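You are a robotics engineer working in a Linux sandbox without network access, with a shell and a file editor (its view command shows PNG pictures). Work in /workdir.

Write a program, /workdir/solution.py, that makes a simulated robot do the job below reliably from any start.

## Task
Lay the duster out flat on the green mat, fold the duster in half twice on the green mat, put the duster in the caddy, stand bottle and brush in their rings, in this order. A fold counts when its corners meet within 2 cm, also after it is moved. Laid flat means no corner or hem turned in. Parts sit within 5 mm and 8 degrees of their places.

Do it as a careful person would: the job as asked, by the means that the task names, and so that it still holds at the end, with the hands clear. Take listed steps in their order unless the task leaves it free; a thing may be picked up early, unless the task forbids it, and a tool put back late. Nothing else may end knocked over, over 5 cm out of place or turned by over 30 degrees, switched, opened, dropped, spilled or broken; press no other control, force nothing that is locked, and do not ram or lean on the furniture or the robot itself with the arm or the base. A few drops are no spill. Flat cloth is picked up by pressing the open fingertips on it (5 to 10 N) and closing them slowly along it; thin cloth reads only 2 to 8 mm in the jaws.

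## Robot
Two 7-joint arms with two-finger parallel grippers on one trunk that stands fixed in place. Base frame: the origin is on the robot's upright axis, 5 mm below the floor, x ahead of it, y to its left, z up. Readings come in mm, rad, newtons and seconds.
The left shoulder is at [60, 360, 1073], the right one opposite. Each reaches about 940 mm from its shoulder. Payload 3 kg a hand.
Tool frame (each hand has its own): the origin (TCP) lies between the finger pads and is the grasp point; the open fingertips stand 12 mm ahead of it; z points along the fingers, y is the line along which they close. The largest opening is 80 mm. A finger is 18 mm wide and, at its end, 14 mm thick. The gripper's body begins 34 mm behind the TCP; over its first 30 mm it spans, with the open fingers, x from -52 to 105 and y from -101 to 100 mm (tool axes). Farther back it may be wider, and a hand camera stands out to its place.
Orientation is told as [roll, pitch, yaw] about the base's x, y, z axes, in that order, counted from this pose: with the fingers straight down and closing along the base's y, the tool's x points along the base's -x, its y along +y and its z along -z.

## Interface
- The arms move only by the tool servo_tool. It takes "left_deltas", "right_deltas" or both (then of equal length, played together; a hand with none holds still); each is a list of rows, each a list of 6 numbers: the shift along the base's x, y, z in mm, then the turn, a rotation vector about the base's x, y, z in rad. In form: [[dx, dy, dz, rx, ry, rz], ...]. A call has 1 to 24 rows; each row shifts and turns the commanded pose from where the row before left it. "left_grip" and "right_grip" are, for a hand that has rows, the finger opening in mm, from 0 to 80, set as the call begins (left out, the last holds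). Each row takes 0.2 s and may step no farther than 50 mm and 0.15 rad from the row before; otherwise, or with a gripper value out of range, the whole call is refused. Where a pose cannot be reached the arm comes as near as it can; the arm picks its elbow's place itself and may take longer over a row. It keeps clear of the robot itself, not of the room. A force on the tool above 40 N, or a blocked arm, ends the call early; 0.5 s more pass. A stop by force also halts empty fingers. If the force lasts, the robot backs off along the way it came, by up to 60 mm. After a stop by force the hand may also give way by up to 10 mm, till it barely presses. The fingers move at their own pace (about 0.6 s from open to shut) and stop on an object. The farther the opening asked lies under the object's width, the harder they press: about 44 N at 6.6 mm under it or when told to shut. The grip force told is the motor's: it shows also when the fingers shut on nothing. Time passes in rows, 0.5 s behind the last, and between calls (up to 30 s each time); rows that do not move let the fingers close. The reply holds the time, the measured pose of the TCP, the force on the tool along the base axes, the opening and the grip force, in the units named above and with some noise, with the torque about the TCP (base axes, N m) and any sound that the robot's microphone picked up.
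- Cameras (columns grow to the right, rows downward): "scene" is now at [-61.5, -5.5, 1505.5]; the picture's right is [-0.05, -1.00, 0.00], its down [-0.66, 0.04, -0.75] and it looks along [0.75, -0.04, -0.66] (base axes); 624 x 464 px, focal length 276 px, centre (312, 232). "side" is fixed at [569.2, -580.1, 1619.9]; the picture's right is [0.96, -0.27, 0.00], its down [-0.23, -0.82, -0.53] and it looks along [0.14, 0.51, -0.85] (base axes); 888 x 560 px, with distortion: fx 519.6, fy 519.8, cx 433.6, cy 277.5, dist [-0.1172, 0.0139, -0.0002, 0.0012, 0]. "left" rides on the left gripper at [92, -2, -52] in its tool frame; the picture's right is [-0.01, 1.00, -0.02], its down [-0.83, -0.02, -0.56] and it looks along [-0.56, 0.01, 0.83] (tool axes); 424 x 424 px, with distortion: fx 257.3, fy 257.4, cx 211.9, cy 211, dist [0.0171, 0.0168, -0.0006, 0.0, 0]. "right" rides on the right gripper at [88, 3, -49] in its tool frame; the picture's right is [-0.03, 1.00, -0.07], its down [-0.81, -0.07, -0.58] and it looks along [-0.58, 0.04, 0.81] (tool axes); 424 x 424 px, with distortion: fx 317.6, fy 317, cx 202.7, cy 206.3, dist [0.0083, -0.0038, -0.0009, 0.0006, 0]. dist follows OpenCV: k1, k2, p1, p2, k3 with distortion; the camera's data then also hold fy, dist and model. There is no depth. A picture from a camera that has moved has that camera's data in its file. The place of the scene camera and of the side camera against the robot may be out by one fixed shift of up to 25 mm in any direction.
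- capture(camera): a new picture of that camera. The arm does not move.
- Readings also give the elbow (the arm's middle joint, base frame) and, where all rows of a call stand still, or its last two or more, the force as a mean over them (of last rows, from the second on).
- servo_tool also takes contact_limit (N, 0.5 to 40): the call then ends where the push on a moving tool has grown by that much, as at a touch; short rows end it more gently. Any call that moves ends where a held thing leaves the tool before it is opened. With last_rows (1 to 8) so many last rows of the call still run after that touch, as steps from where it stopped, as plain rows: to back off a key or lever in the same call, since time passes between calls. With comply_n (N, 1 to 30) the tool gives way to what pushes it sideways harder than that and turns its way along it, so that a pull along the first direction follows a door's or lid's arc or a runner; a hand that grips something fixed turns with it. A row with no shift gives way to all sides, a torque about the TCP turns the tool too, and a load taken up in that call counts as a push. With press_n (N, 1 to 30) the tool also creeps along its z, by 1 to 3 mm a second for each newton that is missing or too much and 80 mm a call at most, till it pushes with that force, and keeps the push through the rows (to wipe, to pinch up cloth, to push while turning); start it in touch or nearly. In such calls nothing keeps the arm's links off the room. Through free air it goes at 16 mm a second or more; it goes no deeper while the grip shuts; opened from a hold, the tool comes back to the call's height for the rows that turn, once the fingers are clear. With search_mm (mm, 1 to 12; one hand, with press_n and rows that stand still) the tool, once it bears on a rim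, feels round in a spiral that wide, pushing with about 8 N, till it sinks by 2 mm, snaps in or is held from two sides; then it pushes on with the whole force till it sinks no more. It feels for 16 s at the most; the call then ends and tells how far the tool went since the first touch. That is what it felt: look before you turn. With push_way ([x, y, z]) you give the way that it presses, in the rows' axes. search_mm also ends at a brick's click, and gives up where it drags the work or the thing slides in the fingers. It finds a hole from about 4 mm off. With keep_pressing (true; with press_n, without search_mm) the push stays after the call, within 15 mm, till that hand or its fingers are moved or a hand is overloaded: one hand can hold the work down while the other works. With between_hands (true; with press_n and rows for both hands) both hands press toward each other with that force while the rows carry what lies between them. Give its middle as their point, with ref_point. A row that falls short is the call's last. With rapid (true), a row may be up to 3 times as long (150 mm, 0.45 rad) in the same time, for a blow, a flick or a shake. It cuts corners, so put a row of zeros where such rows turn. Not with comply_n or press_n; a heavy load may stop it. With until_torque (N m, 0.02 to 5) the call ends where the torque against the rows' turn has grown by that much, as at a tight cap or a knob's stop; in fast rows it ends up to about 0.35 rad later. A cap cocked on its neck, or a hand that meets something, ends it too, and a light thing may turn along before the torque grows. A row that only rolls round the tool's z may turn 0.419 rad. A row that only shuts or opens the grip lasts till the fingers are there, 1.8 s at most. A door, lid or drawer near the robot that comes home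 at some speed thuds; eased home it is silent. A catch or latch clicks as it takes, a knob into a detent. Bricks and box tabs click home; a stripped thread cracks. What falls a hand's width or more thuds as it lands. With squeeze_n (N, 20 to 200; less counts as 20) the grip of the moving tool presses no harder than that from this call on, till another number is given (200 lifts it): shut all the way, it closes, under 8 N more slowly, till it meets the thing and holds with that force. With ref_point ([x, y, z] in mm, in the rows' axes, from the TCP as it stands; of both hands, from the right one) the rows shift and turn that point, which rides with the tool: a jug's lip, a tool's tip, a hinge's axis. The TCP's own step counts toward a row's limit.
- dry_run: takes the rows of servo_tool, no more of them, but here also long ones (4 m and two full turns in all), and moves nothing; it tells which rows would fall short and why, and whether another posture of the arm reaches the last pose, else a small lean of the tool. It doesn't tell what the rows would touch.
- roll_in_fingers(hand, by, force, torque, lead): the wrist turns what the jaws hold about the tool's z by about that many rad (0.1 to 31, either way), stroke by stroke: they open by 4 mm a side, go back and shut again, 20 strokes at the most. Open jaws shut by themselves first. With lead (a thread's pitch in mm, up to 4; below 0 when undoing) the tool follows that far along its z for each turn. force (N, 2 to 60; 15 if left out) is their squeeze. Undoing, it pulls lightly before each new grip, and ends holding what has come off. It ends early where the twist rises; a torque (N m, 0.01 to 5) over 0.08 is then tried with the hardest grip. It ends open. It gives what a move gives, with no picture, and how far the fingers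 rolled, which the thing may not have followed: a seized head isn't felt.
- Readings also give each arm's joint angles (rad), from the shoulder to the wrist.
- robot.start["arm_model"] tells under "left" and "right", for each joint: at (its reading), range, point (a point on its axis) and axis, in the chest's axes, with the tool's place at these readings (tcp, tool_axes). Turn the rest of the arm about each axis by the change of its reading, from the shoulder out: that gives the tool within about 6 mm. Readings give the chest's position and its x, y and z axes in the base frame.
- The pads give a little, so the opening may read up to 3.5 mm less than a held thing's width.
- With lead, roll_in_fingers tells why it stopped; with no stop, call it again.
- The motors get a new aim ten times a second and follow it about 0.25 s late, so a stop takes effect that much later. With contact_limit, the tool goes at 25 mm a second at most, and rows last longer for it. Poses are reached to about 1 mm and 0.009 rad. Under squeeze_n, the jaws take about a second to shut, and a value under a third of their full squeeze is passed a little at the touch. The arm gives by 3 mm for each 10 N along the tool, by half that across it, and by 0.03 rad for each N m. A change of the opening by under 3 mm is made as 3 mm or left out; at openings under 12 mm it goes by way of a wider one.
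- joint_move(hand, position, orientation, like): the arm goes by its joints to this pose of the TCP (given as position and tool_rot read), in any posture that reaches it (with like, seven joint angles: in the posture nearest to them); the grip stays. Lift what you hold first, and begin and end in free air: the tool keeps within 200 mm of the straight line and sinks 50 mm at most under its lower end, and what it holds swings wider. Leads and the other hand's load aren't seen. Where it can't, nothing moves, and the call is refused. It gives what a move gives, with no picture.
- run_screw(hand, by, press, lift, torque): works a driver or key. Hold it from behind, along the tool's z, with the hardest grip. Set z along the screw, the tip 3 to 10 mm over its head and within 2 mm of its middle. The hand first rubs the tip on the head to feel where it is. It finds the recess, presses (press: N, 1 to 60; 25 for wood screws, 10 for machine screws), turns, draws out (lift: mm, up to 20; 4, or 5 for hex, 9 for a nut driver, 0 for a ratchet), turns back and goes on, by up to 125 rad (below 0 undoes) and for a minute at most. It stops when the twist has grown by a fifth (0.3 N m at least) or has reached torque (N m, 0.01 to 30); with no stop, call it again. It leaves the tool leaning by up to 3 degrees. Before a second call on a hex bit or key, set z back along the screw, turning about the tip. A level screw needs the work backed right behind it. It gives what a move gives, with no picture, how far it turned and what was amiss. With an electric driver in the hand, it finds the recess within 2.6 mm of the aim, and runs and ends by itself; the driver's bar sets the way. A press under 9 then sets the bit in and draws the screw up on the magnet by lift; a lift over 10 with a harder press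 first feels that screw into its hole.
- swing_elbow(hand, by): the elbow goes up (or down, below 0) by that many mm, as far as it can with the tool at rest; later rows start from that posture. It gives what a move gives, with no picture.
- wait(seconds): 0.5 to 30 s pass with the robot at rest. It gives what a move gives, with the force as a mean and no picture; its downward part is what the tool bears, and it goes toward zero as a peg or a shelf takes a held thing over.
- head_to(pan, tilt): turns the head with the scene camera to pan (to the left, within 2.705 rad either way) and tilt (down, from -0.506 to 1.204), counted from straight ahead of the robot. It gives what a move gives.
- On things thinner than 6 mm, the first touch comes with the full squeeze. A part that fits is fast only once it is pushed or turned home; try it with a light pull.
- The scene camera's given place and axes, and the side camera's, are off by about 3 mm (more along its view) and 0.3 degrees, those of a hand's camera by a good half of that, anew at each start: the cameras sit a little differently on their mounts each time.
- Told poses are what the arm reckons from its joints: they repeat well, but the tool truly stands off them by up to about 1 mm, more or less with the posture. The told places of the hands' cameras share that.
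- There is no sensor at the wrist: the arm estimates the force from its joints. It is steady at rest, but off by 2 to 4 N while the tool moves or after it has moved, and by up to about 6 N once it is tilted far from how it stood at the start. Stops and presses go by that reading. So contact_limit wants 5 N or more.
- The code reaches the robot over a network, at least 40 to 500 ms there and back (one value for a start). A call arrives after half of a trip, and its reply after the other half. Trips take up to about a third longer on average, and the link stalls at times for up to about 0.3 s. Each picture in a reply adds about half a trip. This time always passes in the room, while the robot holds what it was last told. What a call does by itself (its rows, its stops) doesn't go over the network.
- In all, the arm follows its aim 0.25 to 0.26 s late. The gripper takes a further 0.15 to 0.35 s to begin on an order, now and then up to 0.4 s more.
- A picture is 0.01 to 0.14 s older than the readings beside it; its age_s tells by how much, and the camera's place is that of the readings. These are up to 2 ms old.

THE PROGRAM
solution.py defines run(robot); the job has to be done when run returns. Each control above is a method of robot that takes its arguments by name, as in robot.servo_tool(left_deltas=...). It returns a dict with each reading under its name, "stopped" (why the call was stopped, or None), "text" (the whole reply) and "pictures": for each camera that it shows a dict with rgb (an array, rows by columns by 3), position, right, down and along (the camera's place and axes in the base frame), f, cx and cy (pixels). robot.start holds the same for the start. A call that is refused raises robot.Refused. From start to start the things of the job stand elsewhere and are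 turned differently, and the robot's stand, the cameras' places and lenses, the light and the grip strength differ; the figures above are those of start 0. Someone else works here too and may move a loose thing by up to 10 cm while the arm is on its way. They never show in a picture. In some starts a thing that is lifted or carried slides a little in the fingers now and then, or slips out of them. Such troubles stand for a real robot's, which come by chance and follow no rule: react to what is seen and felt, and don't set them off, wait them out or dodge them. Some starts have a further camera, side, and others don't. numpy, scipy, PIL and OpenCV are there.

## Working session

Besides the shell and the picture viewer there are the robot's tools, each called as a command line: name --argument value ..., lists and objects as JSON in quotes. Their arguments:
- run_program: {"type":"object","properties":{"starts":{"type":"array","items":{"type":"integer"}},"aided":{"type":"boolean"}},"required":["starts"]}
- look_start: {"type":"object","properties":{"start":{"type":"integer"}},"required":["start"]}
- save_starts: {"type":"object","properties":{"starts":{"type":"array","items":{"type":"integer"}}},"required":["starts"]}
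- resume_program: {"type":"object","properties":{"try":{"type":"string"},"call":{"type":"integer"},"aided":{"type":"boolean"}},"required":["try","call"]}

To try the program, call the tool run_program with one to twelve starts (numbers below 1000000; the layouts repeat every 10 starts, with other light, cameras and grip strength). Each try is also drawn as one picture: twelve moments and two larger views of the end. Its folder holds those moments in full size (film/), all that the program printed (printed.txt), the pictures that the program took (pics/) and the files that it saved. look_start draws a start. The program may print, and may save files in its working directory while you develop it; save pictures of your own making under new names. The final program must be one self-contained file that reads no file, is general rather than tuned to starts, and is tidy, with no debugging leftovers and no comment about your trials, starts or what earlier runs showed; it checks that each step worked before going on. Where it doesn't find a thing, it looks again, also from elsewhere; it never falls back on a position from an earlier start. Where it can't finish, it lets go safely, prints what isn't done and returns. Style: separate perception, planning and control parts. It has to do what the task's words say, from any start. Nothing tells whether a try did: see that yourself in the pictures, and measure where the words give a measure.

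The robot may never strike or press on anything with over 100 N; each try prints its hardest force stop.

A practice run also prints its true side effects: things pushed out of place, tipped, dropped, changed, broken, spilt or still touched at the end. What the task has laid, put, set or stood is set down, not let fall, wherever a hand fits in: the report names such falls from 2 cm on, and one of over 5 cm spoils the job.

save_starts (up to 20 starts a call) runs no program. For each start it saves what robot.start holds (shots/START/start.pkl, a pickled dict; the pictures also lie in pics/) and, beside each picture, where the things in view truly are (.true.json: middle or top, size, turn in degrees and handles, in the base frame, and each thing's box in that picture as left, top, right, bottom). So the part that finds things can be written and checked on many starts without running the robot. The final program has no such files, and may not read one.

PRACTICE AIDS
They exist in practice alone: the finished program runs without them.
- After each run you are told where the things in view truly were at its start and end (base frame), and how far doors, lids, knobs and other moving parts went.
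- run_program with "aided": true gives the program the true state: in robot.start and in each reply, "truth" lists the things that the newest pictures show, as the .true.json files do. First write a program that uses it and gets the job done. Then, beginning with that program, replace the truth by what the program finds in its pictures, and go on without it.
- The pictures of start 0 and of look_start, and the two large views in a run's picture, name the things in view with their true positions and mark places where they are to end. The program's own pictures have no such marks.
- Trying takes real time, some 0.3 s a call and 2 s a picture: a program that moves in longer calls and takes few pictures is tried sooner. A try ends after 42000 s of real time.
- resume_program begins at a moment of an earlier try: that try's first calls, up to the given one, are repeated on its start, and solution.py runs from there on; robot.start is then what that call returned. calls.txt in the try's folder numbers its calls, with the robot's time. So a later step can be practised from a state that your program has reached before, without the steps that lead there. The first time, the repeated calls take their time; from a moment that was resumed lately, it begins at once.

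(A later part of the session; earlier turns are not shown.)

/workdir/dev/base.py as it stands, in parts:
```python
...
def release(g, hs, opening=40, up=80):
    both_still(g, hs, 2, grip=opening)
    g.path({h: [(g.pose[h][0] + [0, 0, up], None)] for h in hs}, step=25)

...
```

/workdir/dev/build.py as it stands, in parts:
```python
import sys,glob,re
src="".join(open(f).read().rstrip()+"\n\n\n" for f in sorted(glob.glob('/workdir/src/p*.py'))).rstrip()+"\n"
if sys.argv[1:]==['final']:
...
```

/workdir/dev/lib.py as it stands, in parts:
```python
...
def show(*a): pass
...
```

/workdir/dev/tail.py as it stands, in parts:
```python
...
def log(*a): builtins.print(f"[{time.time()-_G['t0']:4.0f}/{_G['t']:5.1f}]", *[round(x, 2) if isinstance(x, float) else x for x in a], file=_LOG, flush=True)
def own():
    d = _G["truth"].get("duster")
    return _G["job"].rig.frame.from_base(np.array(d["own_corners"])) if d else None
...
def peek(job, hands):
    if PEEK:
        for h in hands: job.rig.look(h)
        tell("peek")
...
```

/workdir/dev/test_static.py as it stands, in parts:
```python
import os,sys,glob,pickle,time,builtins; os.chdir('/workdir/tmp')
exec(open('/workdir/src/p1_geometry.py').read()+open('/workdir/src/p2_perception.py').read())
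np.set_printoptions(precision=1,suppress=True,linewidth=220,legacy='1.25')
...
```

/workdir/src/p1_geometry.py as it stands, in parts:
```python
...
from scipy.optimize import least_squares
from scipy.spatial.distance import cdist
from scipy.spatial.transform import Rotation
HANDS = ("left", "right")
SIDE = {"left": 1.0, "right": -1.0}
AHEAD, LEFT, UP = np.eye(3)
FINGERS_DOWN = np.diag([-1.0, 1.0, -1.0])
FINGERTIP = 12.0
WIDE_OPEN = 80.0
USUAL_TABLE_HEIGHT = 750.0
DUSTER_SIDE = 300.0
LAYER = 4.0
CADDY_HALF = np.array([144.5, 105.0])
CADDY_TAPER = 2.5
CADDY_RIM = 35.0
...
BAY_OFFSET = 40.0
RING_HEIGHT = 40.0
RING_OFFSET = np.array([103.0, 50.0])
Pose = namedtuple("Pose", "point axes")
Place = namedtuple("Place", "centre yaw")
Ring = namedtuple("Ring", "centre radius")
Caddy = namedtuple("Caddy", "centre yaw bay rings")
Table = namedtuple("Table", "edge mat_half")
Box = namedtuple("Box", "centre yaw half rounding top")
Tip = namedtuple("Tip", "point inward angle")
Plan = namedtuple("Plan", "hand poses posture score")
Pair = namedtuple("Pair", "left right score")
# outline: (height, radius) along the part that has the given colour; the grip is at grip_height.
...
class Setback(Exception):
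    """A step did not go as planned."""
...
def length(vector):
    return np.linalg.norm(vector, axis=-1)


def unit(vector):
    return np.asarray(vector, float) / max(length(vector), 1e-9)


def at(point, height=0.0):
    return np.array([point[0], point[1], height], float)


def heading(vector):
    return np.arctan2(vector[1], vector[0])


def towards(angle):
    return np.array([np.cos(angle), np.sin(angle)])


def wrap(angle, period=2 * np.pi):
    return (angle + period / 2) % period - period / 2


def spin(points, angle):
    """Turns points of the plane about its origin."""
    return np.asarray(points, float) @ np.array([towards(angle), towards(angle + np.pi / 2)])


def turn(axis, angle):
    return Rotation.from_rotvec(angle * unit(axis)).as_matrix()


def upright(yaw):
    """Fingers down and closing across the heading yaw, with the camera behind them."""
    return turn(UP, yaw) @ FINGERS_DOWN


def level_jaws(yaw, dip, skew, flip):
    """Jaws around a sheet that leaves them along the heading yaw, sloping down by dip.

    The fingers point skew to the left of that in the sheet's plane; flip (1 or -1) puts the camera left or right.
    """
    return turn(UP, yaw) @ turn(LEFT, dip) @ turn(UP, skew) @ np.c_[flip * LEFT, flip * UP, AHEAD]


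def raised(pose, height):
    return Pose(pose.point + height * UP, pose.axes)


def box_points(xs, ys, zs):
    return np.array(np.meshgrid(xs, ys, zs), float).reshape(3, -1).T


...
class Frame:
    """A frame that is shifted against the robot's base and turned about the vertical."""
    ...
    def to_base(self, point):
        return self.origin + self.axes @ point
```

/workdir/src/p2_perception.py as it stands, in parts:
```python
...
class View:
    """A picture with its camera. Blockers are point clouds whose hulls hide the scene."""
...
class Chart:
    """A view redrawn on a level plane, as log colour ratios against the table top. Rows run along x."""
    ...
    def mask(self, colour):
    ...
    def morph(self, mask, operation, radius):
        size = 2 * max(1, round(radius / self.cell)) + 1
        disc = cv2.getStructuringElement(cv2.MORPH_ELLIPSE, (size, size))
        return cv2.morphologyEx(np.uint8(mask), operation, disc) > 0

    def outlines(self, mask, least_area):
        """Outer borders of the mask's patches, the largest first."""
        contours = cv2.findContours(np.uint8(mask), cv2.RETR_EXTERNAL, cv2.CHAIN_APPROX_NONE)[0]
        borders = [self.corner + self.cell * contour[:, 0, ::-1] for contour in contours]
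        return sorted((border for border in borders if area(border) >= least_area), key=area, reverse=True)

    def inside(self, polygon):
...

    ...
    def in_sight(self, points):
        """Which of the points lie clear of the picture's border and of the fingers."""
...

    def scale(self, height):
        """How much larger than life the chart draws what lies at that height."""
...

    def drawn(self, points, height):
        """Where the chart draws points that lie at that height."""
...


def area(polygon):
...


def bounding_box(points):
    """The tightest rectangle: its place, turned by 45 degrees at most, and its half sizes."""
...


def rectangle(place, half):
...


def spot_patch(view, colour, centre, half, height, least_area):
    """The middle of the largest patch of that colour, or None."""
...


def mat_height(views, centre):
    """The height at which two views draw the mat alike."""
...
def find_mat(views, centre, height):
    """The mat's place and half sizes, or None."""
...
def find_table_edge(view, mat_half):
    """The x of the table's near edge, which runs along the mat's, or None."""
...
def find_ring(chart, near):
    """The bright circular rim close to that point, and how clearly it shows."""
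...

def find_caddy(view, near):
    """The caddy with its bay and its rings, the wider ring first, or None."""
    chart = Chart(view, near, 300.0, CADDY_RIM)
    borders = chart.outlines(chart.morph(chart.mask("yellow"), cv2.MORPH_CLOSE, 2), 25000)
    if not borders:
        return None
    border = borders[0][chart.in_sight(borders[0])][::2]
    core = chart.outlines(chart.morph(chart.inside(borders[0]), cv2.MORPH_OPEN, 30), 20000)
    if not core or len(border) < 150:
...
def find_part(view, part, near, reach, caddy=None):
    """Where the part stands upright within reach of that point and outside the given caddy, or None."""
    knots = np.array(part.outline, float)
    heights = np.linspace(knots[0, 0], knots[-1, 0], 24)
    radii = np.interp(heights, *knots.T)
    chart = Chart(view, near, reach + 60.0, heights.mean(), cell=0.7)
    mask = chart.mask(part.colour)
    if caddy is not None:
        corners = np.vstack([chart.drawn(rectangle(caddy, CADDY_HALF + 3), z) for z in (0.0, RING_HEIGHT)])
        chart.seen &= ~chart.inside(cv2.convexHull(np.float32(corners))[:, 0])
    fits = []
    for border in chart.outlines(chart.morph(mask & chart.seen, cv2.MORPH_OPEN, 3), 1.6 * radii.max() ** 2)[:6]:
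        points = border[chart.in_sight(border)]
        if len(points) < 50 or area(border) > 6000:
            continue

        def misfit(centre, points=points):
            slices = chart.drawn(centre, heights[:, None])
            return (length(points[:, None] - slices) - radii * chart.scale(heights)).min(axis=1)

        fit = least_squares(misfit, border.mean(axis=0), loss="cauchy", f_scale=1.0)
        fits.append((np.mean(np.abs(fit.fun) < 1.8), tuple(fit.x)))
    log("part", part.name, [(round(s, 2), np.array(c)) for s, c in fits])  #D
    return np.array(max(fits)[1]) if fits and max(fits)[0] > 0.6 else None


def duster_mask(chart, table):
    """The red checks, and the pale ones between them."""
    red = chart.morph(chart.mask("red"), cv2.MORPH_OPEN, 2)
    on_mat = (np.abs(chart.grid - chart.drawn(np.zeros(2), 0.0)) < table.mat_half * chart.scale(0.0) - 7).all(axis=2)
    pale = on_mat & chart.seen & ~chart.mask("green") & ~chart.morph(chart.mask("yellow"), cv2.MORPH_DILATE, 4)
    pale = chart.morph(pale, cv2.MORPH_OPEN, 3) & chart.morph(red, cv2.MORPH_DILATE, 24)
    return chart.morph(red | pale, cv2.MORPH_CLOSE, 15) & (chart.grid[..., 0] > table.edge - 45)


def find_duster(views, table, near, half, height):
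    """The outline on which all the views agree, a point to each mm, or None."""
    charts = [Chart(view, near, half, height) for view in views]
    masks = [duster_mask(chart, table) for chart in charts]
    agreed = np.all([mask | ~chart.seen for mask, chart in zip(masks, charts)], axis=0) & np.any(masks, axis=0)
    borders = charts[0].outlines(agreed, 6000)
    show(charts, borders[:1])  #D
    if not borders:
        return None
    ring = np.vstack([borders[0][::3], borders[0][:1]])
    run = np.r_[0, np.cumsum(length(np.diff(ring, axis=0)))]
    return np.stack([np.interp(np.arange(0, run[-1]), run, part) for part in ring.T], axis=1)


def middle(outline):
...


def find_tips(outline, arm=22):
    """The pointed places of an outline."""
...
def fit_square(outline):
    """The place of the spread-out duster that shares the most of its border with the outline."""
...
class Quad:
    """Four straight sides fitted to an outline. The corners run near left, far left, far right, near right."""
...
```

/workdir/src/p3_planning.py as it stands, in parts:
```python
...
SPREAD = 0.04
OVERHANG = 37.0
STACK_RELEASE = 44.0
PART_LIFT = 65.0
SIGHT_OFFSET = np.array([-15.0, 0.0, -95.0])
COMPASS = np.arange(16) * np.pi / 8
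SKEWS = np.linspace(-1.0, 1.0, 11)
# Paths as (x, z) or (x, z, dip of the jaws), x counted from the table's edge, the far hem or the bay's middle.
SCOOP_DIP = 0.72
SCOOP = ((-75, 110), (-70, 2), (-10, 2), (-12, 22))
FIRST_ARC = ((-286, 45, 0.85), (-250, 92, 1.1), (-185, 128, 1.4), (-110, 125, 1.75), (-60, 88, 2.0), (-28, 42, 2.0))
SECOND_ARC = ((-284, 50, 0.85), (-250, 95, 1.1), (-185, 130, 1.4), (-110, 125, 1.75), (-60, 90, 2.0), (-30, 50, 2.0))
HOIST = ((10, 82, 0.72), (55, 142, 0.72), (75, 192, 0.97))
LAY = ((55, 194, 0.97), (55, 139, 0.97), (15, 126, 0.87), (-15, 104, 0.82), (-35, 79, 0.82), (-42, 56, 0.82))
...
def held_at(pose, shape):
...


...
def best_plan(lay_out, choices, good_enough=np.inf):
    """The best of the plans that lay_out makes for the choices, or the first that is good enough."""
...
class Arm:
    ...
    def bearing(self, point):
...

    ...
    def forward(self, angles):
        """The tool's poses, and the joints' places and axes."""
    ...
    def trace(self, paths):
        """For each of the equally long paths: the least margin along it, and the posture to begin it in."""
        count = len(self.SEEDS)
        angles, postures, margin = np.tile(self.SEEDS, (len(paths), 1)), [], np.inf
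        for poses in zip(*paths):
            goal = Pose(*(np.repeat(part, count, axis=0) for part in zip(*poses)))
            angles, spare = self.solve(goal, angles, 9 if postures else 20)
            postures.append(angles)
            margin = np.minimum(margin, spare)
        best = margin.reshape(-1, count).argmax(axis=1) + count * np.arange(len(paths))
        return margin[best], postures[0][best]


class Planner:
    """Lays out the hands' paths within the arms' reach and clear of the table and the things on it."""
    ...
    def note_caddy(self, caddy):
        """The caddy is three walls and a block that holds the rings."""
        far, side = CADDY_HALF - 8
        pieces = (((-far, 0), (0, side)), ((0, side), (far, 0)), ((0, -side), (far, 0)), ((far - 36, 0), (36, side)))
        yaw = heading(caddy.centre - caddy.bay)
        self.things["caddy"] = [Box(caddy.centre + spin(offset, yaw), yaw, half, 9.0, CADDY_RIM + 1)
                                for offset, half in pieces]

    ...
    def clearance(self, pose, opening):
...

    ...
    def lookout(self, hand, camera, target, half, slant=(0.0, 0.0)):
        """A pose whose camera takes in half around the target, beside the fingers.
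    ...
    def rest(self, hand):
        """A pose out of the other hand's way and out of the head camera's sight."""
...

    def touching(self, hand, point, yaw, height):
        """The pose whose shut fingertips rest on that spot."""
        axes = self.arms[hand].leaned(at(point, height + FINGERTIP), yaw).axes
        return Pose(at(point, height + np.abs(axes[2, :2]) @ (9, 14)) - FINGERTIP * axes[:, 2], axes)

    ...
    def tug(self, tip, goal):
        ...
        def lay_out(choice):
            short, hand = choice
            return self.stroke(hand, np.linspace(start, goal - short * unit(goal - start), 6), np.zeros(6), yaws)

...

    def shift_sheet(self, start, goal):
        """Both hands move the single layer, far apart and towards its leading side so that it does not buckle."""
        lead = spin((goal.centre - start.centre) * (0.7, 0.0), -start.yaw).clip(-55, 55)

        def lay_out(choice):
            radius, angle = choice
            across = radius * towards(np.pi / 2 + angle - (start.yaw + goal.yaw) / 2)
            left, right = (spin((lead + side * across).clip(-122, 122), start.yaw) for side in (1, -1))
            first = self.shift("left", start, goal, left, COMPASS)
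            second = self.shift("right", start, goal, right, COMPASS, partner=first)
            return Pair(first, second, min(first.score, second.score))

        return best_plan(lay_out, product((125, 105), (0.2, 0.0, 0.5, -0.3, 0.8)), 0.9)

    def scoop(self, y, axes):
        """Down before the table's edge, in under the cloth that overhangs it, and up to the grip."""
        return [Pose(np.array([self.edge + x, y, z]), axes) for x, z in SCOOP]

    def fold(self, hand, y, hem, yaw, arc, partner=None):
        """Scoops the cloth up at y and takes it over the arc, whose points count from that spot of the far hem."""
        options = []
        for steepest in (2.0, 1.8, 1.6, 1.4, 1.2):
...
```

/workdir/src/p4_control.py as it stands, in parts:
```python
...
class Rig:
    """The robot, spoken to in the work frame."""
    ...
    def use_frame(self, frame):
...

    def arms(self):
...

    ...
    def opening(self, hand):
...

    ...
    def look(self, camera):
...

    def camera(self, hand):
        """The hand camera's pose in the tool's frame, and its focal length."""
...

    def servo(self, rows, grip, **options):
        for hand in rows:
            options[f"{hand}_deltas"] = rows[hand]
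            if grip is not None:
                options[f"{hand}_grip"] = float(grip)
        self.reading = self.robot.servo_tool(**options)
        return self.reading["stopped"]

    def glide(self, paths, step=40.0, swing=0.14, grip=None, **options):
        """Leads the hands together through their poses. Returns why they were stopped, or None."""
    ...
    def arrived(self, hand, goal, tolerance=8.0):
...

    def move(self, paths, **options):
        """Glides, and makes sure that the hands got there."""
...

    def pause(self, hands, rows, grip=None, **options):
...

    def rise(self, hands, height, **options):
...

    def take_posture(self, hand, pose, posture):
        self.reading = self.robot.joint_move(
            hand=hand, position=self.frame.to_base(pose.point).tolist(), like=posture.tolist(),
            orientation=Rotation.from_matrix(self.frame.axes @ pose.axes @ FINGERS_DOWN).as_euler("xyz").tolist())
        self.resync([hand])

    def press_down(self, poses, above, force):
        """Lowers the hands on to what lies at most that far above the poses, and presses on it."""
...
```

```bash
cd /workdir && cp -r src tmp/src_028 && cat > dev/ed.py <<'E'
import re
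def sub(f,a,b,n=1):
    p='/workdir/'+({'1':'src/p1_geometry.py','2':'src/p2_perception.py','3':'src/p3_planning.py','4':'src/p4_control.py','5':'src/p5_job.py'}.get(str(f),f))
    s=open(p).read(); assert s.count(a)>=1 and (n==0 or s.count(a)==n),(s.count(a),a); open(p,'w').write(s.replace(a,b))
def put(f,name,text,after=None):
    """replace def `name` (or insert after def `after`)"""
    p='/workdir/'+{'1':'src/p1_geometry.py','2':'src/p2_perception.py','3':'src/p3_planning.py','4':'src/p4_control.py','5':'src/p5_job.py'}[str(f)]
    L=open(p).read().rstrip().split('\n'); key=after or name
    hits=[i for i,l in enumerate(L) if re.match(rf'\s{{0,4}}(def|class) {key}\b',l)]; assert len(hits)==1,(key,hits)
    i=hits[0]; ind=len(L[i])-len(L[i].lstrip()); j=i+1
    while j<len(L) and (not L[j].strip() or len(L[j])-len(L[j].lstrip())>ind): j+=1
    k=j
    while not L[k-1].strip(): k-=1
    new=text.strip('\n').split('\n')
    if after: L[k:k]=['']*(1 if ind else 2)+new
    elif text.strip(): L[i:k]=new
    else: L[i:j]=[] if j==len(L) or len(L[j])-len(L[j].lstrip())==ind else ['']
    open(p,'w').write('\n'.join(L).rstrip()+'\n')
E
cat > tmp/e.py <<'E'
exec(open('/workdir/dev/ed.py').read())
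sub(1,'DUSTER_SIDE = 300.0','DUSTER_SIDE = 319.0')
sub(1,'"hand poses posture score"','"hand poses postures score"')
sub(1,'Pair = namedtuple("Pair", "left right score")','Pair = namedtuple("Pair", "plans score")')
put(2,'find_caddy','''
def fit_caddy(view, near):
    """The place of the caddy's rim, with the yaw along its long side, or None."""
    chart = Chart(view, near, 300.0, CADDY_RIM)
    borders = chart.outlines(chart.morph(chart.mask("yellow"), cv2.MORPH_CLOSE, 2), 25000)
    if not borders:
        return None
    border = borders[0][chart.in_sight(borders[0])][::2]
    core = chart.outlines(chart.morph(chart.inside(borders[0]), cv2.MORPH_OPEN, 30), 20000)
    if not core or len(border) < 150:
        return None

    def misfit(guess):
        points, eye = (spin(p - guess[:2], -guess[2]) for p in (border, view.eye[:2]))
        rim = np.array([-CADDY_HALF, CADDY_HALF])
        foot = eye + (rim - CADDY_TAPER * np.sign(rim) - eye) * chart.scale(0.0)
        return np.maximum(np.minimum(rim, foot)[0] - points, points - np.maximum(rim, foot)[1]).max(axis=1)

    box = bounding_box(core[0])[0]
    fit = min((least_squares(misfit, [*box.centre, box.yaw + quarter], loss="cauchy", f_scale=2.0,
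                             x_scale=[1, 1, 0.01]) for quarter in (0, np.pi / 2)), key=lambda f: f.cost)
    return Place(fit.x[:2], fit.x[2]) if np.mean(np.abs(fit.fun) < 4) > 0.6 else None


def find_caddy(view, near, known=None):
    """The caddy with its bay and its rings, the wider ring first, or None. Its yaw points from bay to rings."""
    place = fit_caddy(view, near)
    if place is None:
        return None
    centre, yaw = place
    if known:
        change = wrap(yaw - known.yaw, np.pi)
        yaw = known.yaw + change
        rings = [Ring(centre + spin(ring.centre - known.centre, change), ring.radius) for ring in known.rings]
    else:
        tops = Chart(view, centre, 200.0, RING_HEIGHT, cell=0.7)
        ends = {end: [find_ring(tops, centre + spin(RING_OFFSET * (1, side), end)) for side in (-1, 1)]
                for end in (yaw, yaw + np.pi)}
        yaw = max(ends, key=lambda end: sum(clarity for _, clarity in ends[end]))
        rings = sorted((ring for ring, _ in ends[yaw]), key=lambda ring: -ring.radius)
    return Caddy(centre, yaw, centre - BAY_OFFSET * towards(yaw), rings)


def caddy_shadow(chart, caddy, margin):
    """The cells in which the chart draws the caddy."""
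    corners = np.vstack([chart.drawn(rectangle(caddy, CADDY_HALF + margin), z) for z in (0.0, RING_HEIGHT)])
    return chart.inside(cv2.convexHull(np.float32(corners))[:, 0])


def caddy_strayed(view, caddy):
    """Whether the view shows some of the caddy beside its known place."""
    chart = Chart(view, caddy.centre, 280.0, CADDY_RIM / 2, cell=2.0)
    stray = chart.mask("yellow") & ~caddy_shadow(chart, caddy, 10) & (chart.light > -1.6)
    return bool(chart.outlines(chart.morph(stray, cv2.MORPH_OPEN, 4), 1200))
''')
sub(2,'''        corners = np.vstack([chart.drawn(rectangle(caddy, CADDY_HALF + 3), z) for z in (0.0, RING_HEIGHT)])
        chart.seen &= ~chart.inside(cv2.convexHull(np.float32(corners))[:, 0])
''','''        chart.seen &= ~caddy_shadow(chart, caddy, 3)
''')
put(2,'duster_mask','''
def duster_mask(chart, table):
    """The red checks, and the pale ones between them. Beyond the table, deeper reds belong to other things."""
    red, on_table = chart.mask("red"), chart.grid[..., 0] > table.edge + 5
    if (red & on_table).any():
        depth = chart.redness - chart.light
        foreign = depth > np.percentile(depth[red & on_table], 92) + 0.2
        red &= on_table | ~chart.morph(foreign, cv2.MORPH_DILATE, 2)
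    red = chart.morph(red, cv2.MORPH_OPEN, 2) & (chart.grid[..., 0] > table.edge - 60)
    on_mat = (np.abs(chart.grid - chart.drawn(np.zeros(2), 0.0)) < table.mat_half * chart.scale(0.0) - 7).all(axis=2)
    pale = on_mat & chart.seen & ~chart.mask("green") & ~chart.morph(chart.mask("yellow"), cv2.MORPH_DILATE, 4)
    pale = chart.morph(pale, cv2.MORPH_OPEN, 3) & chart.morph(red, cv2.MORPH_DILATE, 24)
    return chart.morph(red | pale, cv2.MORPH_CLOSE, 15)
''')
put(2,'find_corner','''
def find_corner(view, table, near, outward, height):
    """The duster's corner that lies close to that point and faces outward, or None."""
    chart = Chart(view, near, 80.0, height, cell=0.5)
    cloth = duster_mask(chart, table) & chart.seen & (length(chart.grid - near) < 45)
    if not cloth.any():
        return None
    points = chart.grid[cloth]
    reach = points @ unit(outward)
    corner = points[reach > reach.max() - 2].mean(axis=0) + 2 * unit(outward)
    show([chart], [corner + box_points(np.arange(-3, 4), np.arange(-3, 4), [0])[:, :2] / 2], "c")  #D
    return corner if length(corner - near) < 42 and chart.in_sight(corner[None])[0] else None
''',after='find_duster')

sub(3,'''OVERHANG = 37.0
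''','''SPLAY = 0.2
''')
s=open('/workdir/src/p3_planning.py').read()
a=s.index('SCOOP = ('); b=s.index('HOIST = ')
s=s[:a]+'''FIRST_ARC = ((-292, 52, 0.85), (-258, 98, 1.1), (-195, 132, 1.3), (-120, 128, 1.5), (-58, 76, 1.6), (-22, 28, 1.9))
SECOND_ARC = ((-290, 55, 0.85), (-256, 100, 1.1), (-195, 134, 1.3), (-120, 130, 1.5), (-58, 84, 1.6), (-24, 42, 1.9))
'''+s[b:]
open('/workdir/src/p3_planning.py','w').write(s)
put(3,'leaned','''
    def leaned(self, point, wanted):
        """The wanted axes for the tool at that point, leaning outward no more than the reach demands."""
        for lean in np.arange(0.0, 1.2, 0.04):
            axes = turn(at(towards(self.bearing(point) - np.pi / 2)), lean) @ wanted
            reach = (point - self.shoulder) @ axes
            if np.hypot(length(reach[:2]) - length(self.wrist[:2]), reach[2] - self.wrist[2]) < self.span - 16:
                break
        return axes
''')
sub(3,'the least margin along it, and the posture to begin it in.','the least margin along it, and its postures.')
sub(3,'return margin[best], postures[0][best]','return margin[best], np.stack(postures, axis=1)[best]')
put(3,'limbs','''
    def limbs(self, postures):
        """Points along the forearm and the wrist, for each posture."""
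        pivots = self.forward(postures)[1]
        return np.concatenate([np.linspace(pivots[:, 3], pivots[:, 5], 8, axis=1), pivots[:, 6:]], axis=1)
''',after='trace')
sub(3,'''        yaw = heading(caddy.centre - caddy.bay)
        self.things["caddy"] = [Box(caddy.centre + spin(offset, yaw), yaw, half, 9.0, CADDY_RIM + 1)''','''        self.things["caddy"] = [Box(caddy.centre + spin(offset, caddy.yaw), caddy.yaw, half, 9.0, CADDY_RIM + 1)''')
put(3,'choose','''
    def rank(self, hand, options, opening):
        """Plans for those of the (cost, poses) options that are in reach and clear, the best first."""
        margins, postures = self.arms[hand].trace([poses for _, poses in options])
        plans = []
        for (cost, poses), margin, angles in zip(options, margins, postures):
            room = min(self.clearance(pose, opening) for pose in poses) if margin > 0.02 else 0
            if room > 1:
                plans.append(Plan(hand, poses, angles, 2 * min(margin, 0.35) + min(room, 15) / 20 - cost))
        if not plans:
            log("no plan", hand, margins.max())  #D
            raise Setback(f"the {hand} hand has no clear way")
        return sorted(plans, key=lambda plan: -plan.score)

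    def choose(self, hand, options, opening=WIDE_OPEN):
        return self.rank(hand, options, opening)[0]

    def choose_pair(self, options, opening):
        """The best plans for both hands at once that keep the palms and the forearms apart."""
        ranked = [[(plan, [held_at(pose, PALM) for pose in plan.poses], self.arms[hand].limbs(plan.postures))
                   for plan in self.rank(hand, options[hand], opening)[:12]] for hand in HANDS]
        pairs = []
        for (left, left_palms, left_limbs), (right, right_palms, right_limbs) in product(*ranked):
            room = min(min(map(distance, left_palms, right_palms)) - 50,
                       min(map(distance, left_limbs, right_limbs)) - 190,
                       min(map(distance, left_limbs, right_palms)) - 130,
                       min(map(distance, left_palms, right_limbs)) - 130)
            if room > 0:
                score = 0.7 * min(left.score, right.score) + 0.3 * max(left.score, right.score)
                pairs.append(Pair([right, left], score - max(0, 40 - room) / 100))
        if not pairs:
            raise Setback("the hands would be in each other's way")
        return max(pairs, key=lambda pair: pair.score)
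''')
put(1,'distance','''
def distance(points, others):
    return cdist(points, others).min()
''',after='length')
put(3,'transit','''
    def transit(self, hand, angles, goal, posture):
        """Poses that lead from the present angles to the goal and its posture, over whatever stands between."""
        shares = np.linspace(0, 1, 3 + int(np.abs(posture - angles).max() / 0.35))
        tool = self.arms[hand].forward(angles + shares[:, None] * (posture - angles))[0]
        tool.point[:, 2] = np.maximum(tool.point[:, 2], np.interp(shares, [0, 1], tool.point[[0, -1], 2]))
        poses = []
        for pose in map(Pose, tool.point[1:-1], tool.axes[1:-1]):
            while self.clearance(pose, WIDE_OPEN) < 45 or pose.point[2] < 100:
                pose = raised(pose, 10)
            poses.append(pose)
        return poses + [goal]
''')
put(3,'touching','''
    def touching(self, hand, point, yaw, splay):
        """The pose whose shut fingertips rest on the cloth at that spot, the wrist leaning to the left by splay."""
        axes = self.arms[hand].leaned(at(point, LAYER + FINGERTIP), turn(AHEAD, -splay) @ upright(yaw))
        return Pose(at(point, LAYER + np.abs(axes[2, :2]) @ (9, 14)) - FINGERTIP * axes[:, 2], axes)
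''')
put(3,'stroke','''
    def strokes(self, hand, spots, turns, yaws, splay=0.0):
        """Options that go over the first spot, then to each spot, turned that far from one of the (cost, yaw)."""
        options = []
        for cost, yaw in yaws:
            poses = [self.touching(hand, spot, yaw + angle, splay) for spot, angle in zip(spots, turns)]
            twist = abs(wrap(yaw + np.mean(turns) - self.arms[hand].bearing(spots[0])))
            lean = max(1 + pose.axes[2, 2] for pose in poses)
            options.append((cost + 0.05 * twist + lean, [raised(poses[0], 80)] + poses))
        return options

    def stroke_pair(self, spots, turns):
        """Both hands stroke along their spots with shut fingers, the wrists leaning apart."""
        yaws = [(0.0, yaw) for yaw in COMPASS]
        return self.choose_pair({hand: self.strokes(hand, spots[hand], turns, yaws, SIDE[hand] * SPLAY)
                                 for hand in HANDS}, 0.0)
''')
sub(3,'''            return self.stroke(hand, np.linspace(start, goal - short * unit(goal - start), 6), np.zeros(6), yaws)''',
'''            spots = np.linspace(start, goal - short * unit(goal - start), 6)
            return self.choose(hand, self.strokes(hand, spots, np.zeros(6), yaws), 0.0)''')
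put(3,'shift','''
    def shift_pack(self, start, goal):
        """One wide open hand presses on the middle of the folded cloth and takes it to the goal."""
        centres, turns = between(start, goal)
        yaws = [(0.0, start.yaw), (0.0, start.yaw + np.pi)]
        return best_plan(lambda hand: self.choose(hand, self.strokes(hand, centres, turns, yaws)), HANDS[::-1], 0.9)
''')
put(3,'shift_sheet','''
    def shift_sheet(self, start, goal):
        """Both hands move the single layer, far apart and towards its leading side so that it does not buckle."""
        centres, turns = between(start, goal)
        lead = spin((goal.centre - start.centre) * (0.7, 0.0), -start.yaw).clip(-55, 55)
        stretch = np.linspace(1, 1 + SPREAD, len(turns))[:, None]

        def lay_out(choice):
            radius, angle = choice
            across = radius * towards(np.pi / 2 + angle - (start.yaw + goal.yaw) / 2)
            offsets = {hand: (lead + SIDE[hand] * across).clip(-128, 128) for hand in HANDS}
            return self.stroke_pair({hand: centres + stretch * [spin(offset, start.yaw + part) for part in turns]
                                     for hand, offset in offsets.items()}, turns)

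        return best_plan(lay_out, product((135, 110), (0.1, 0.4, -0.2, 0.7)), 0.9)

    def haul(self, corners, goals):
        """Both hands draw the single layer by its two near corners."""
        return self.stroke_pair({hand: np.linspace(corner, goal, 4) + (48, -32 * SIDE[hand])
                                 for hand, corner, goal in zip(HANDS, corners, goals)}, np.zeros(4))
''')
put(3,'between','''
def between(start, goal):
    """Centres on the way from one place to the other, and how far each is turned from the first."""
    count = 4 + int(abs(goal.yaw - start.yaw) / 0.5)
    return np.linspace(start.centre, goal.centre, count), np.linspace(0, goal.yaw - start.yaw, count)
''',after='gap')
put(3,'scoop','''
    def scoop(self, hem, ply, axes):
        """Down before the table's edge, in under that spot of the overhanging hem, and up to the grip."""
        x = min(hem[0] + ply.bite, self.edge - 7) + SCOOP_LIP
        return [Pose(np.array([x + back, hem[1], z]), axes)
                for back, z in ((-65, 110), (-60, ply.under), (0, ply.under), (0, SCOOP_HEIGHT))]
''')
put(3,'fold','''
    def folds(self, hem, far_hem, ply):
        """Options that scoop up a spot of the hem and take it over to that spot of the far hem."""
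        options = []
        for steepest, skew, flip in product((1.9, 1.7, 1.5, 1.3), SKEWS, (1, -1)):
            poses = self.scoop(hem, ply, level_jaws(0.0, SCOOP_DIP, skew, flip)) + [
                Pose(at(far_hem + (x, 0), z), level_jaws(0.0, min(dip, steepest), skew, flip))
                for x, z, dip in ply.path]
            options.append((0.8 * skew ** 2 - 0.8 * steepest, poses))
        return options
''')
put(3,'stow','''
    def stow(self, hand, hem, bay, taken=None):
        """Scoops the stack up, carries it hanging and lays it into the bay from the back to the front."""
        options = []
        for skew, flip in product(SKEWS, (1, -1)):
            poses = self.scoop(hem, STACK, level_jaws(0.0, SCOOP_DIP, skew, flip))
            if taken is None or np.allclose(poses[0].axes, taken.poses[0].axes):
                poses += [Pose(np.array([self.edge + x, hem[1], z]), level_jaws(0.0, dip, skew, flip))
                          for x, z, dip in HOIST]
                poses += [Pose(at(bay.centre + x * towards(bay.yaw), z), level_jaws(bay.yaw, dip, skew, flip))
                          for x, z, dip in LAY]
                options.append((0.8 * skew ** 2, poses))
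        return self.choose(hand, options, STACK.release)
''')
sub(3,'SCOOP_DIP = 0.72\n','')
sub(3,'STACK_RELEASE = 44.0\n','SCOOP_DIP = 0.72\nSCOOP_LIP = 17.4\nSCOOP_HEIGHT = 38.0\nSCOOP_POSES = 4\n')
sub(3,'''
PALM = ''','''
# How cloth of one, two and four layers is taken: it overhangs the table, the jaws come in at the height under and
# bite that far past the hem, read at least thickness when shut, follow the path and open to release.
Ply = namedtuple("Ply", "height overhang under bite thickness path release")
SHEET = Ply(LAYER, 30.0, -4.0, 17.0, 1.0, FIRST_ARC, 30.0)
STRIP = Ply(2 * LAYER, 36.0, 2.0, 19.0, 4.0, SECOND_ARC, 40.0)
STACK = Ply(4 * LAYER, 42.0, 10.0, 26.0, 7.0, LAY, 44.0)

PALM = ''')
sub(4,'''        self.reading = self.robot.joint_move(
            hand=hand, position=self.frame.to_base(pose.point).tolist(), like=posture.tolist(),
            orientation=Rotation.from_matrix(self.frame.axes @ pose.axes @ FINGERS_DOWN).as_euler("xyz").tolist())
''','''        orientation = Rotation.from_matrix(self.frame.axes @ pose.axes @ FINGERS_DOWN).as_euler("xyz")
        self.order(self.robot.joint_move, hand=hand, position=self.frame.to_base(pose.point).tolist(),
                   orientation=orientation.tolist(), like=posture.tolist())
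''')
sub(4,'        self.reading = self.robot.servo_tool(**options)\n','        self.order(self.robot.servo_tool, **options)\n')
put(4,'order','''
    def order(self, control, **arguments):
        try:
            self.reading = control(**arguments)
        except self.robot.Refused as refusal:
            raise Setback(f"the robot refused a move ({refusal})") from refusal
''',after='camera')
E
python tmp/e.py
cat > src/p5_job.py <<'E'
# ----------------------------------------------------------------------------------------------------------------
# The job
# ----------------------------------------------------------------------------------------------------------------

FOLD_INSET = 20.0
STRIP_INSET = 50.0


class Job:
    """The steps of the task, each of which looks, acts and checks."""

    def __init__(self, robot):
        self.rig = Rig(robot, Frame((0.0, 0.0, USUAL_TABLE_HEIGHT), 0.0))
        self.planner = Planner(self.rig.arms(), 0.0)
        self.table = self.caddy = self.duster = None
        self.resting = set()

    # Getting about

    def approach(self, plan, grip=WIDE_OPEN, alone=True, stage=0):
        """Takes a hand to that stage of its plan."""
        rig, hand, goal, posture = self.rig, plan.hand, plan.poses[stage], plan.postures[stage]
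        for other in HANDS:
            if alone and other != hand:
                self.park(other)
        self.resting.discard(hand)
        way = self.planner.transit(hand, rig.angles(hand), goal, posture)
        if rig.glide({hand: way}, step=49, swing=0.149, grip=grip):
            raise Setback(f"the {hand} hand was held up on its way")
        if not rig.arrived(hand, goal) or np.abs(rig.angles(hand) - posture).max() > 1.2:
            log("posture", hand, rig.angles(hand), posture, rig.pose(hand).point - goal.point, "other arm" in rig.reading["text"])  #D
            rig.rise([hand], max(0.0, 260 - rig.pose(hand).point[2]))
            rig.take_posture(hand, raised(goal, max(0.0, 260 - goal.point[2])), posture)
            rig.move({hand: [goal]})

    def park(self, hand):
        if hand not in self.resting:
            self.approach(self.planner.rest(hand), alone=False)
            self.resting.add(hand)

    def view(self, hand, target, half, slant=(0.0, 0.0)):
        self.approach(self.planner.lookout(hand, self.rig.camera(hand), at(target), half, slant))
        return self.rig.look(hand)

    # Survey

    def survey(self):
        rig = self.rig
        for hand in HANDS:
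            self.park(hand)
        near = spot_patch(rig.look("scene"), "green", (750, 0), np.array([400.0, 900.0]), 0.0, 30000)
        views = [self.view("right", near - (20, 0), 290, (0.0, slant)) for slant in (0.15, -0.25)]
        rig.whites["right"] = views[0].white
        height = mat_height(views, near)
        mat, half = find_mat(views, near, height)
        self.settle(Frame(rig.frame.to_base(at(mat.centre, height)), mat.yaw), -half[0] - 30)
        spot = self.planner.choose("right", self.planner.strokes("right", [np.array([-110.0, 20.0])], [0.0], [(0.0, 0.0)]))
        self.approach(spot, grip=36)
        rig.press_down({"right": raised(spot.poses[1], -8)}, 20, 5)
        height = rig.pose("right").point[2] - FINGERTIP
        log("touch", height)  #D
        rig.rise(["right"], 90)
        views = [View(view.picture, rig.frame, view.white) for view in views]
        mat, half = find_mat(views, np.zeros(2), height)
        frame = Frame(rig.frame.to_base(at(mat.centre, height)), rig.frame.yaw + mat.yaw)
        edge = np.mean([find_table_edge(View(view.picture, frame, view.white), half) for view in views])
        self.settle(frame, edge)
        self.table = Table(edge, half)
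        self.locate_caddy()
        self.duster = spot_patch(rig.look("scene"), "red", (0, -150), np.array([200.0, 330.0]), 15.0, 6000)

    def settle(self, frame, edge):
        self.rig.use_frame(frame)
        self.planner = Planner(self.rig.arms(), edge)

    def locate_caddy(self):
        for hand in HANDS:
            self.park(hand)
        near = spot_patch(self.rig.look("scene"), "yellow", (0, 300), np.array([210.0, 500.0]), 20.0, 20000)
        view = self.view("left", near, 230)
        self.rig.whites["left"] = view.white
        self.caddy = find_caddy(view, near, self.caddy)
        log("caddy", self.caddy.centre, self.caddy.yaw)  #D
        self.planner.note_caddy(self.caddy)

    def lane(self):
        """The y along which the duster is folded: on the mat and clear of the caddy."""
        caddy_side = rectangle(self.caddy, CADDY_HALF)[:, 1].min()
        return min(DUSTER_SIDE / 2 + 16 - self.table.mat_half[1], caddy_side - DUSTER_SIDE / 2 - 25)

    # The duster

    def see_duster(self, half, height, slants=((0.0, 0.0),)):
        views = [self.view("right", self.duster, half, slant) for slant in slants]
        outline = find_duster(views, self.table, self.duster, half + 60.0, height)
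        self.duster = middle(outline)
        if caddy_strayed(views[0], self.caddy):
            self.locate_caddy()
        return outline

    def see_quad(self, half, ply):
        quad = Quad(self.see_duster(half, ply.height))
        log("quad", quad.centre, round(quad.yaw, 2), quad.sides.round(), quad.bluntness.round(), round(quad.raggedness), round(area(quad.outline) / DUSTER_SIDE ** 2, 2))  #D
        return quad

    def stroke(self, plans, opening, above, force, step):
        rig = self.rig
        for plan in plans:
            self.approach(plan, grip=opening, alone=plan is plans[0])
        rig.press_down({plan.hand: plan.poses[1] for plan in plans}, above, force)
        paths = {plan.hand: [raised(pose, rig.pose(plan.hand).point[2] - plan.poses[1].point[2])
                             for pose in plan.poses[2:]] for plan in plans}
        rig.glide(paths, step=step, swing=0.1, press_n=force, push_way=[0, 0, -1])
        rig.rise(paths, 80)

    def tug(self, tip, goal):
        plan = self.planner.tug(tip, goal)
        log("tug", plan.hand, tip.point, plan.poses[-1].point)  #D
        self.stroke([plan], 0.0, 14, 7, 12)
        self.duster = goal + 200 * unit(self.duster - goal)

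    def slide_sheet(self, start, goal):
        pair = self.planner.shift_sheet(start, goal)
        log("slide", start.centre, start.yaw, goal.centre, pair.score)  #D
        self.stroke(pair.plans, 0.0, 10, 6, 12)
        self.duster = goal.centre

    def slide_pack(self, start, goal):
        self.stroke([self.planner.shift_pack(start, goal)], WIDE_OPEN, 30, 5, 8)
        self.duster = goal.centre

    def spread(self):
        outline = self.see_duster(170, LAYER, ((0.0, 0.0), (0.0, 0.9)))
        tips = find_tips(outline)
        tip = max(tips, key=lambda t: t.point[1] - 0.2 * t.point[0] - 30 * t.angle)
        tip = hook_tip(self, tip)  #D
        self.tug(tip, np.array([0.0, self.lane() + 200]))
        for _ in range(7):
            quad = self.see_quad(250, SHEET)
            outline, goal = quad.outline, Place(np.array([-8.0, self.lane()]), 0.0)
            if quad.sides.min() < 300 or quad.bluntness.max() > 14 or quad.raggedness > 16:
                square = fit_square(outline)
                if area(outline) > 0.64 * DUSTER_SIDE ** 2 and (abs(square.yaw) > 0.3 or square.centre[0] > -20):
                    self.slide_sheet(Place(square.centre, wrap(square.yaw - 0.4, np.pi / 2) + 0.4), Place(np.array([-45.0, self.lane()]), 0.0))
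                    continue
                corners = rectangle(square, DUSTER_SIDE / 2)
                short = [-cv2.pointPolygonTest(np.float32(outline), tuple(corner), True) for corner in corners]
                worst = int(np.argmax(short))
                tips = [tip for tip in find_tips(outline, 16) if length(corners - tip.point).argmin() == worst]
                log("short", np.array(short), [(t.point, round(t.angle, 2)) for t in tips])  #D
                if not tips:
                    raise Setback("not flat")
                tip = min(tips, key=lambda tip: tip.angle)
                self.tug(tip, corners[worst] + 5 * unit(corners[worst] - square.centre) + 10 * unit(corners[worst] - tip.point))
            elif (np.abs(quad.centre - goal.centre) < (12, 16)).all() and abs(quad.yaw) < 0.06:
                return quad
            else:
                self.slide_sheet(Place(quad.centre, wrap(quad.yaw - 0.4, np.pi / 2) + 0.4), goal)
        raise Setback("not aligned")

    def scoop(self, plans, ply):
        """Takes the overhanging hem into the jaws."""
        rig, hands = self.rig, [plan.hand for plan in plans]
        for plan in plans:
            self.approach(plan, alone=plan is plans[0])
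        rig.move({plan.hand: plan.poses[1:SCOOP_POSES - 1] for plan in plans}, step=20)
        peek(self, hands)  #D
        rig.move({plan.hand: [plan.poses[SCOOP_POSES - 1]] for plan in plans}, step=10)
        rig.pause(hands, 2, grip=0)
        log("scooped", [(rig.opening(hand), rig.pose(hand).point, (rig.pose(hand).axes[1] * 10).round()) for hand in hands])  #D
        peek(self, hands)  #D
        if min(map(rig.opening, hands)) < ply.thickness:
            raise Setback("the jaws missed the hem")

    def fold(self, plans, corners, ply):
        """Takes the hem over, aiming each hand by the far corner as its camera sees it."""
        rig, hands = self.rig, [plan.hand for plan in plans]
        self.scoop(plans, ply)
        rig.move({plan.hand: plan.poses[SCOOP_POSES:-1] for plan in plans}, step=18)
        ends = {}
        for plan in plans:
            expected, outward = corners[plan.hand]
            corner = find_corner(rig.look(plan.hand), self.table, expected, outward, ply.height)
            log("corner", plan.hand, expected, corner)  #D
            miss = np.zeros(2) if corner is None else corner - expected
            ends[plan.hand] = [Pose(plan.poses[-1].point + at(miss), plan.poses[-1].axes)]
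        rig.move(ends, step=12)
        log("release", [(rig.opening(hand), rig.pose(hand).point, (rig.pose(hand).axes[:, 2] * 10).round()) for hand in hands])  #D
        peek(self, hands)  #D
        rig.pause(hands, 2, grip=ply.release)
        rig.rise(hands, 70, step=12)

    def fold_once(self, quad):
        lane = self.lane()
        goals = np.array([(self.table.edge - SHEET.overhang, lane + SIDE[hand] * DUSTER_SIDE / 2) for hand in HANDS])
        self.stroke(self.planner.haul(quad.corners[[0, 3]], goals).plans, 0.0, 10, 6, 12)
        self.duster = np.array([self.table.edge + 60, lane])
        quad = self.see_quad(220, SHEET)
        options, corners = {}, {}
        for hand, goal in zip(HANDS, goals):
            inset = np.array([0.0, -SIDE[hand] * FOLD_INSET])
            hem = np.array([quad.outline[np.abs(quad.outline[:, 1] - goal[1] - 1.3 * inset[1]) < 14, 0].min(), goal[1]])
            log("hem", hand, hem)  #D
            far = np.array([DUSTER_SIDE / 2 + 10 - self.table.mat_half[0], goal[1]])
            options[hand] = self.planner.folds(hem + inset, far + inset, SHEET)
            corners[hand] = far, (1.0, SIDE[hand])
        self.fold(self.planner.choose_pair(options, SHEET.release).plans, corners, SHEET)
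        self.duster = np.array([-90.0, lane])
        return self.see_quad(190, STRIP)

    def fold_twice(self, quad):
        depth, lane = quad.sides[3], self.lane()
        goal = Place(np.array([self.table.edge - STRIP.overhang + depth / 2, lane]), np.pi / 2)
        place = Place(quad.centre, quad.yaw)
        for _ in range(3):
            self.slide_pack(place, Place(goal.centre, goal.yaw + 0.03 * (goal.yaw - place.yaw)))
            quad = self.see_quad(200, STRIP)
            yaw = heading(quad.corners[2] - quad.corners[3])
            place = Place(quad.corners[1:3].mean(axis=0) - depth / 2 * towards(yaw), yaw + np.pi / 2)
            log("at edge", place.centre - goal.centre, round(yaw, 3), quad.corners.round().tolist())  #D
            if abs(place.centre[0] - goal.centre[0]) < 7 and abs(yaw) < 0.04:
                break
        y = quad.corners[0, 1] - STRIP_INSET
        hem = np.array([quad.outline[np.abs(quad.outline[:, 1] - y) < 14, 0].min(), y])
        far = np.array([DUSTER_SIDE / 2 + 14 - self.table.mat_half[0], quad.corners[0, 1]])
        log("hem", hem)  #D
        plan = self.planner.choose("right", self.planner.folds(hem, far - (0, STRIP_INSET), STRIP), STRIP.release)
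        self.fold([plan], {"right": (far, (1.0, 1.0))}, STRIP)
        self.duster = np.array([-90.0, lane])
        return self.see_quad(130, STACK)


def run(robot):
    job = Job(robot)
    job.survey()
    job.fold_twice(job.fold_once(job.spread()))
E
cat > dev/x1.py <<'E'
PEEK = True
def hook_tip(job, tip):
    C = own(); log("tip error", tip.point - C[2, :2], tip.inward, tip.angle)
    if length(tip.point - C[2, :2]) > 15: return Tip(C[2, :2], unit(job.duster - C[2, :2]), 1.5)
    return tip
E
python dev/build.py dev/x1.py
```

```text
1238 lines
```

run_program --starts '[47,48]' --aided true

```text
start 47: the program ran to its end; ended at 176 s after 91 calls; force stops 0; side effects: none; picture: runs/029_start47/film.png
truly, at the start (base frame, mm): duster middle [817.0, -388.0, 759.0], its own corners [[807.0, -412.0, 742.0], [927.0, -447.0, 742.0], [790.0, -278.0, 744.0], [664.0, -430.0, 744.0]], 35% lying open; green mat top [762.0, -110.0, 740.0], turned -84.0 degrees; caddy top [655.0, 175.0, 743.0], turned -81.0 degrees; caddy middle [694.0, 181.0, 759.0], turned -81.0 degrees; shelf cleaner bottle middle [783.0, 353.0, 810.0], turned -99.0 degrees; round shelf brush middle [634.0, 378.0, 787.0], turned -112.0 degrees
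truly, at the end (base frame, mm): duster middle [655.0, -149.0, 737.0], its own corners [[566.0, -356.0, 739.0], [848.0, -232.0, 742.0], [730.0, 59.0, 749.0], [530.0, -59.0, 648.0]], 88% lying open; green mat top [762.0, -110.0, 740.0], turned -84.0 degrees; caddy top [655.0, 175.0, 743.0], turned -81.0 degrees; caddy middle [694.0, 181.0, 759.0], turned -81.0 degrees; shelf cleaner bottle middle [783.0, 353.0, 810.0], turned -99.0 degrees; round shelf brush middle [634.0, 378.0, 787.0], turned -112.0 degrees

start 48: the program ran to its end; ended at 261 s after 125 calls; force stops 0; side effects: none; picture: runs/029_start48/film.png
truly, at the start (base frame, mm): duster middle [813.0, -329.0, 762.0], its own corners [[803.0, -354.0, 745.0], [920.0, -368.0, 745.0], [783.0, -219.0, 746.0], [662.0, -387.0, 747.0]], 35% lying open; green mat top [752.0, -72.0, 742.0], turned -85.0 degrees; caddy top [723.0, 235.0, 746.0], turned -83.0 degrees; caddy middle [763.0, 240.0, 762.0], turned -83.0 degrees; shelf cleaner bottle middle [771.0, 434.0, 813.0], turned -61.0 degrees; round shelf brush middle [642.0, 387.0, 790.0], turned -78.0 degrees
truly, at the end (base frame, mm): duster middle [677.0, -109.0, 756.0], its own corners [[741.0, -29.0, 751.0], [745.0, -33.0, 745.0], [741.0, -29.0, 763.0], [744.0, -36.0, 759.0]], 27% lying open; green mat top [752.0, -72.0, 742.0], turned -85.0 degrees; caddy top [723.0, 235.0, 746.0], turned -83.0 degrees; caddy middle [763.0, 240.0, 762.0], turned -83.0 degrees; shelf cleaner bottle middle [771.0, 434.0, 813.0], turned -61.0 degrees; round shelf brush middle [642.0, 387.0, 790.0], turned -78.0 degrees
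```

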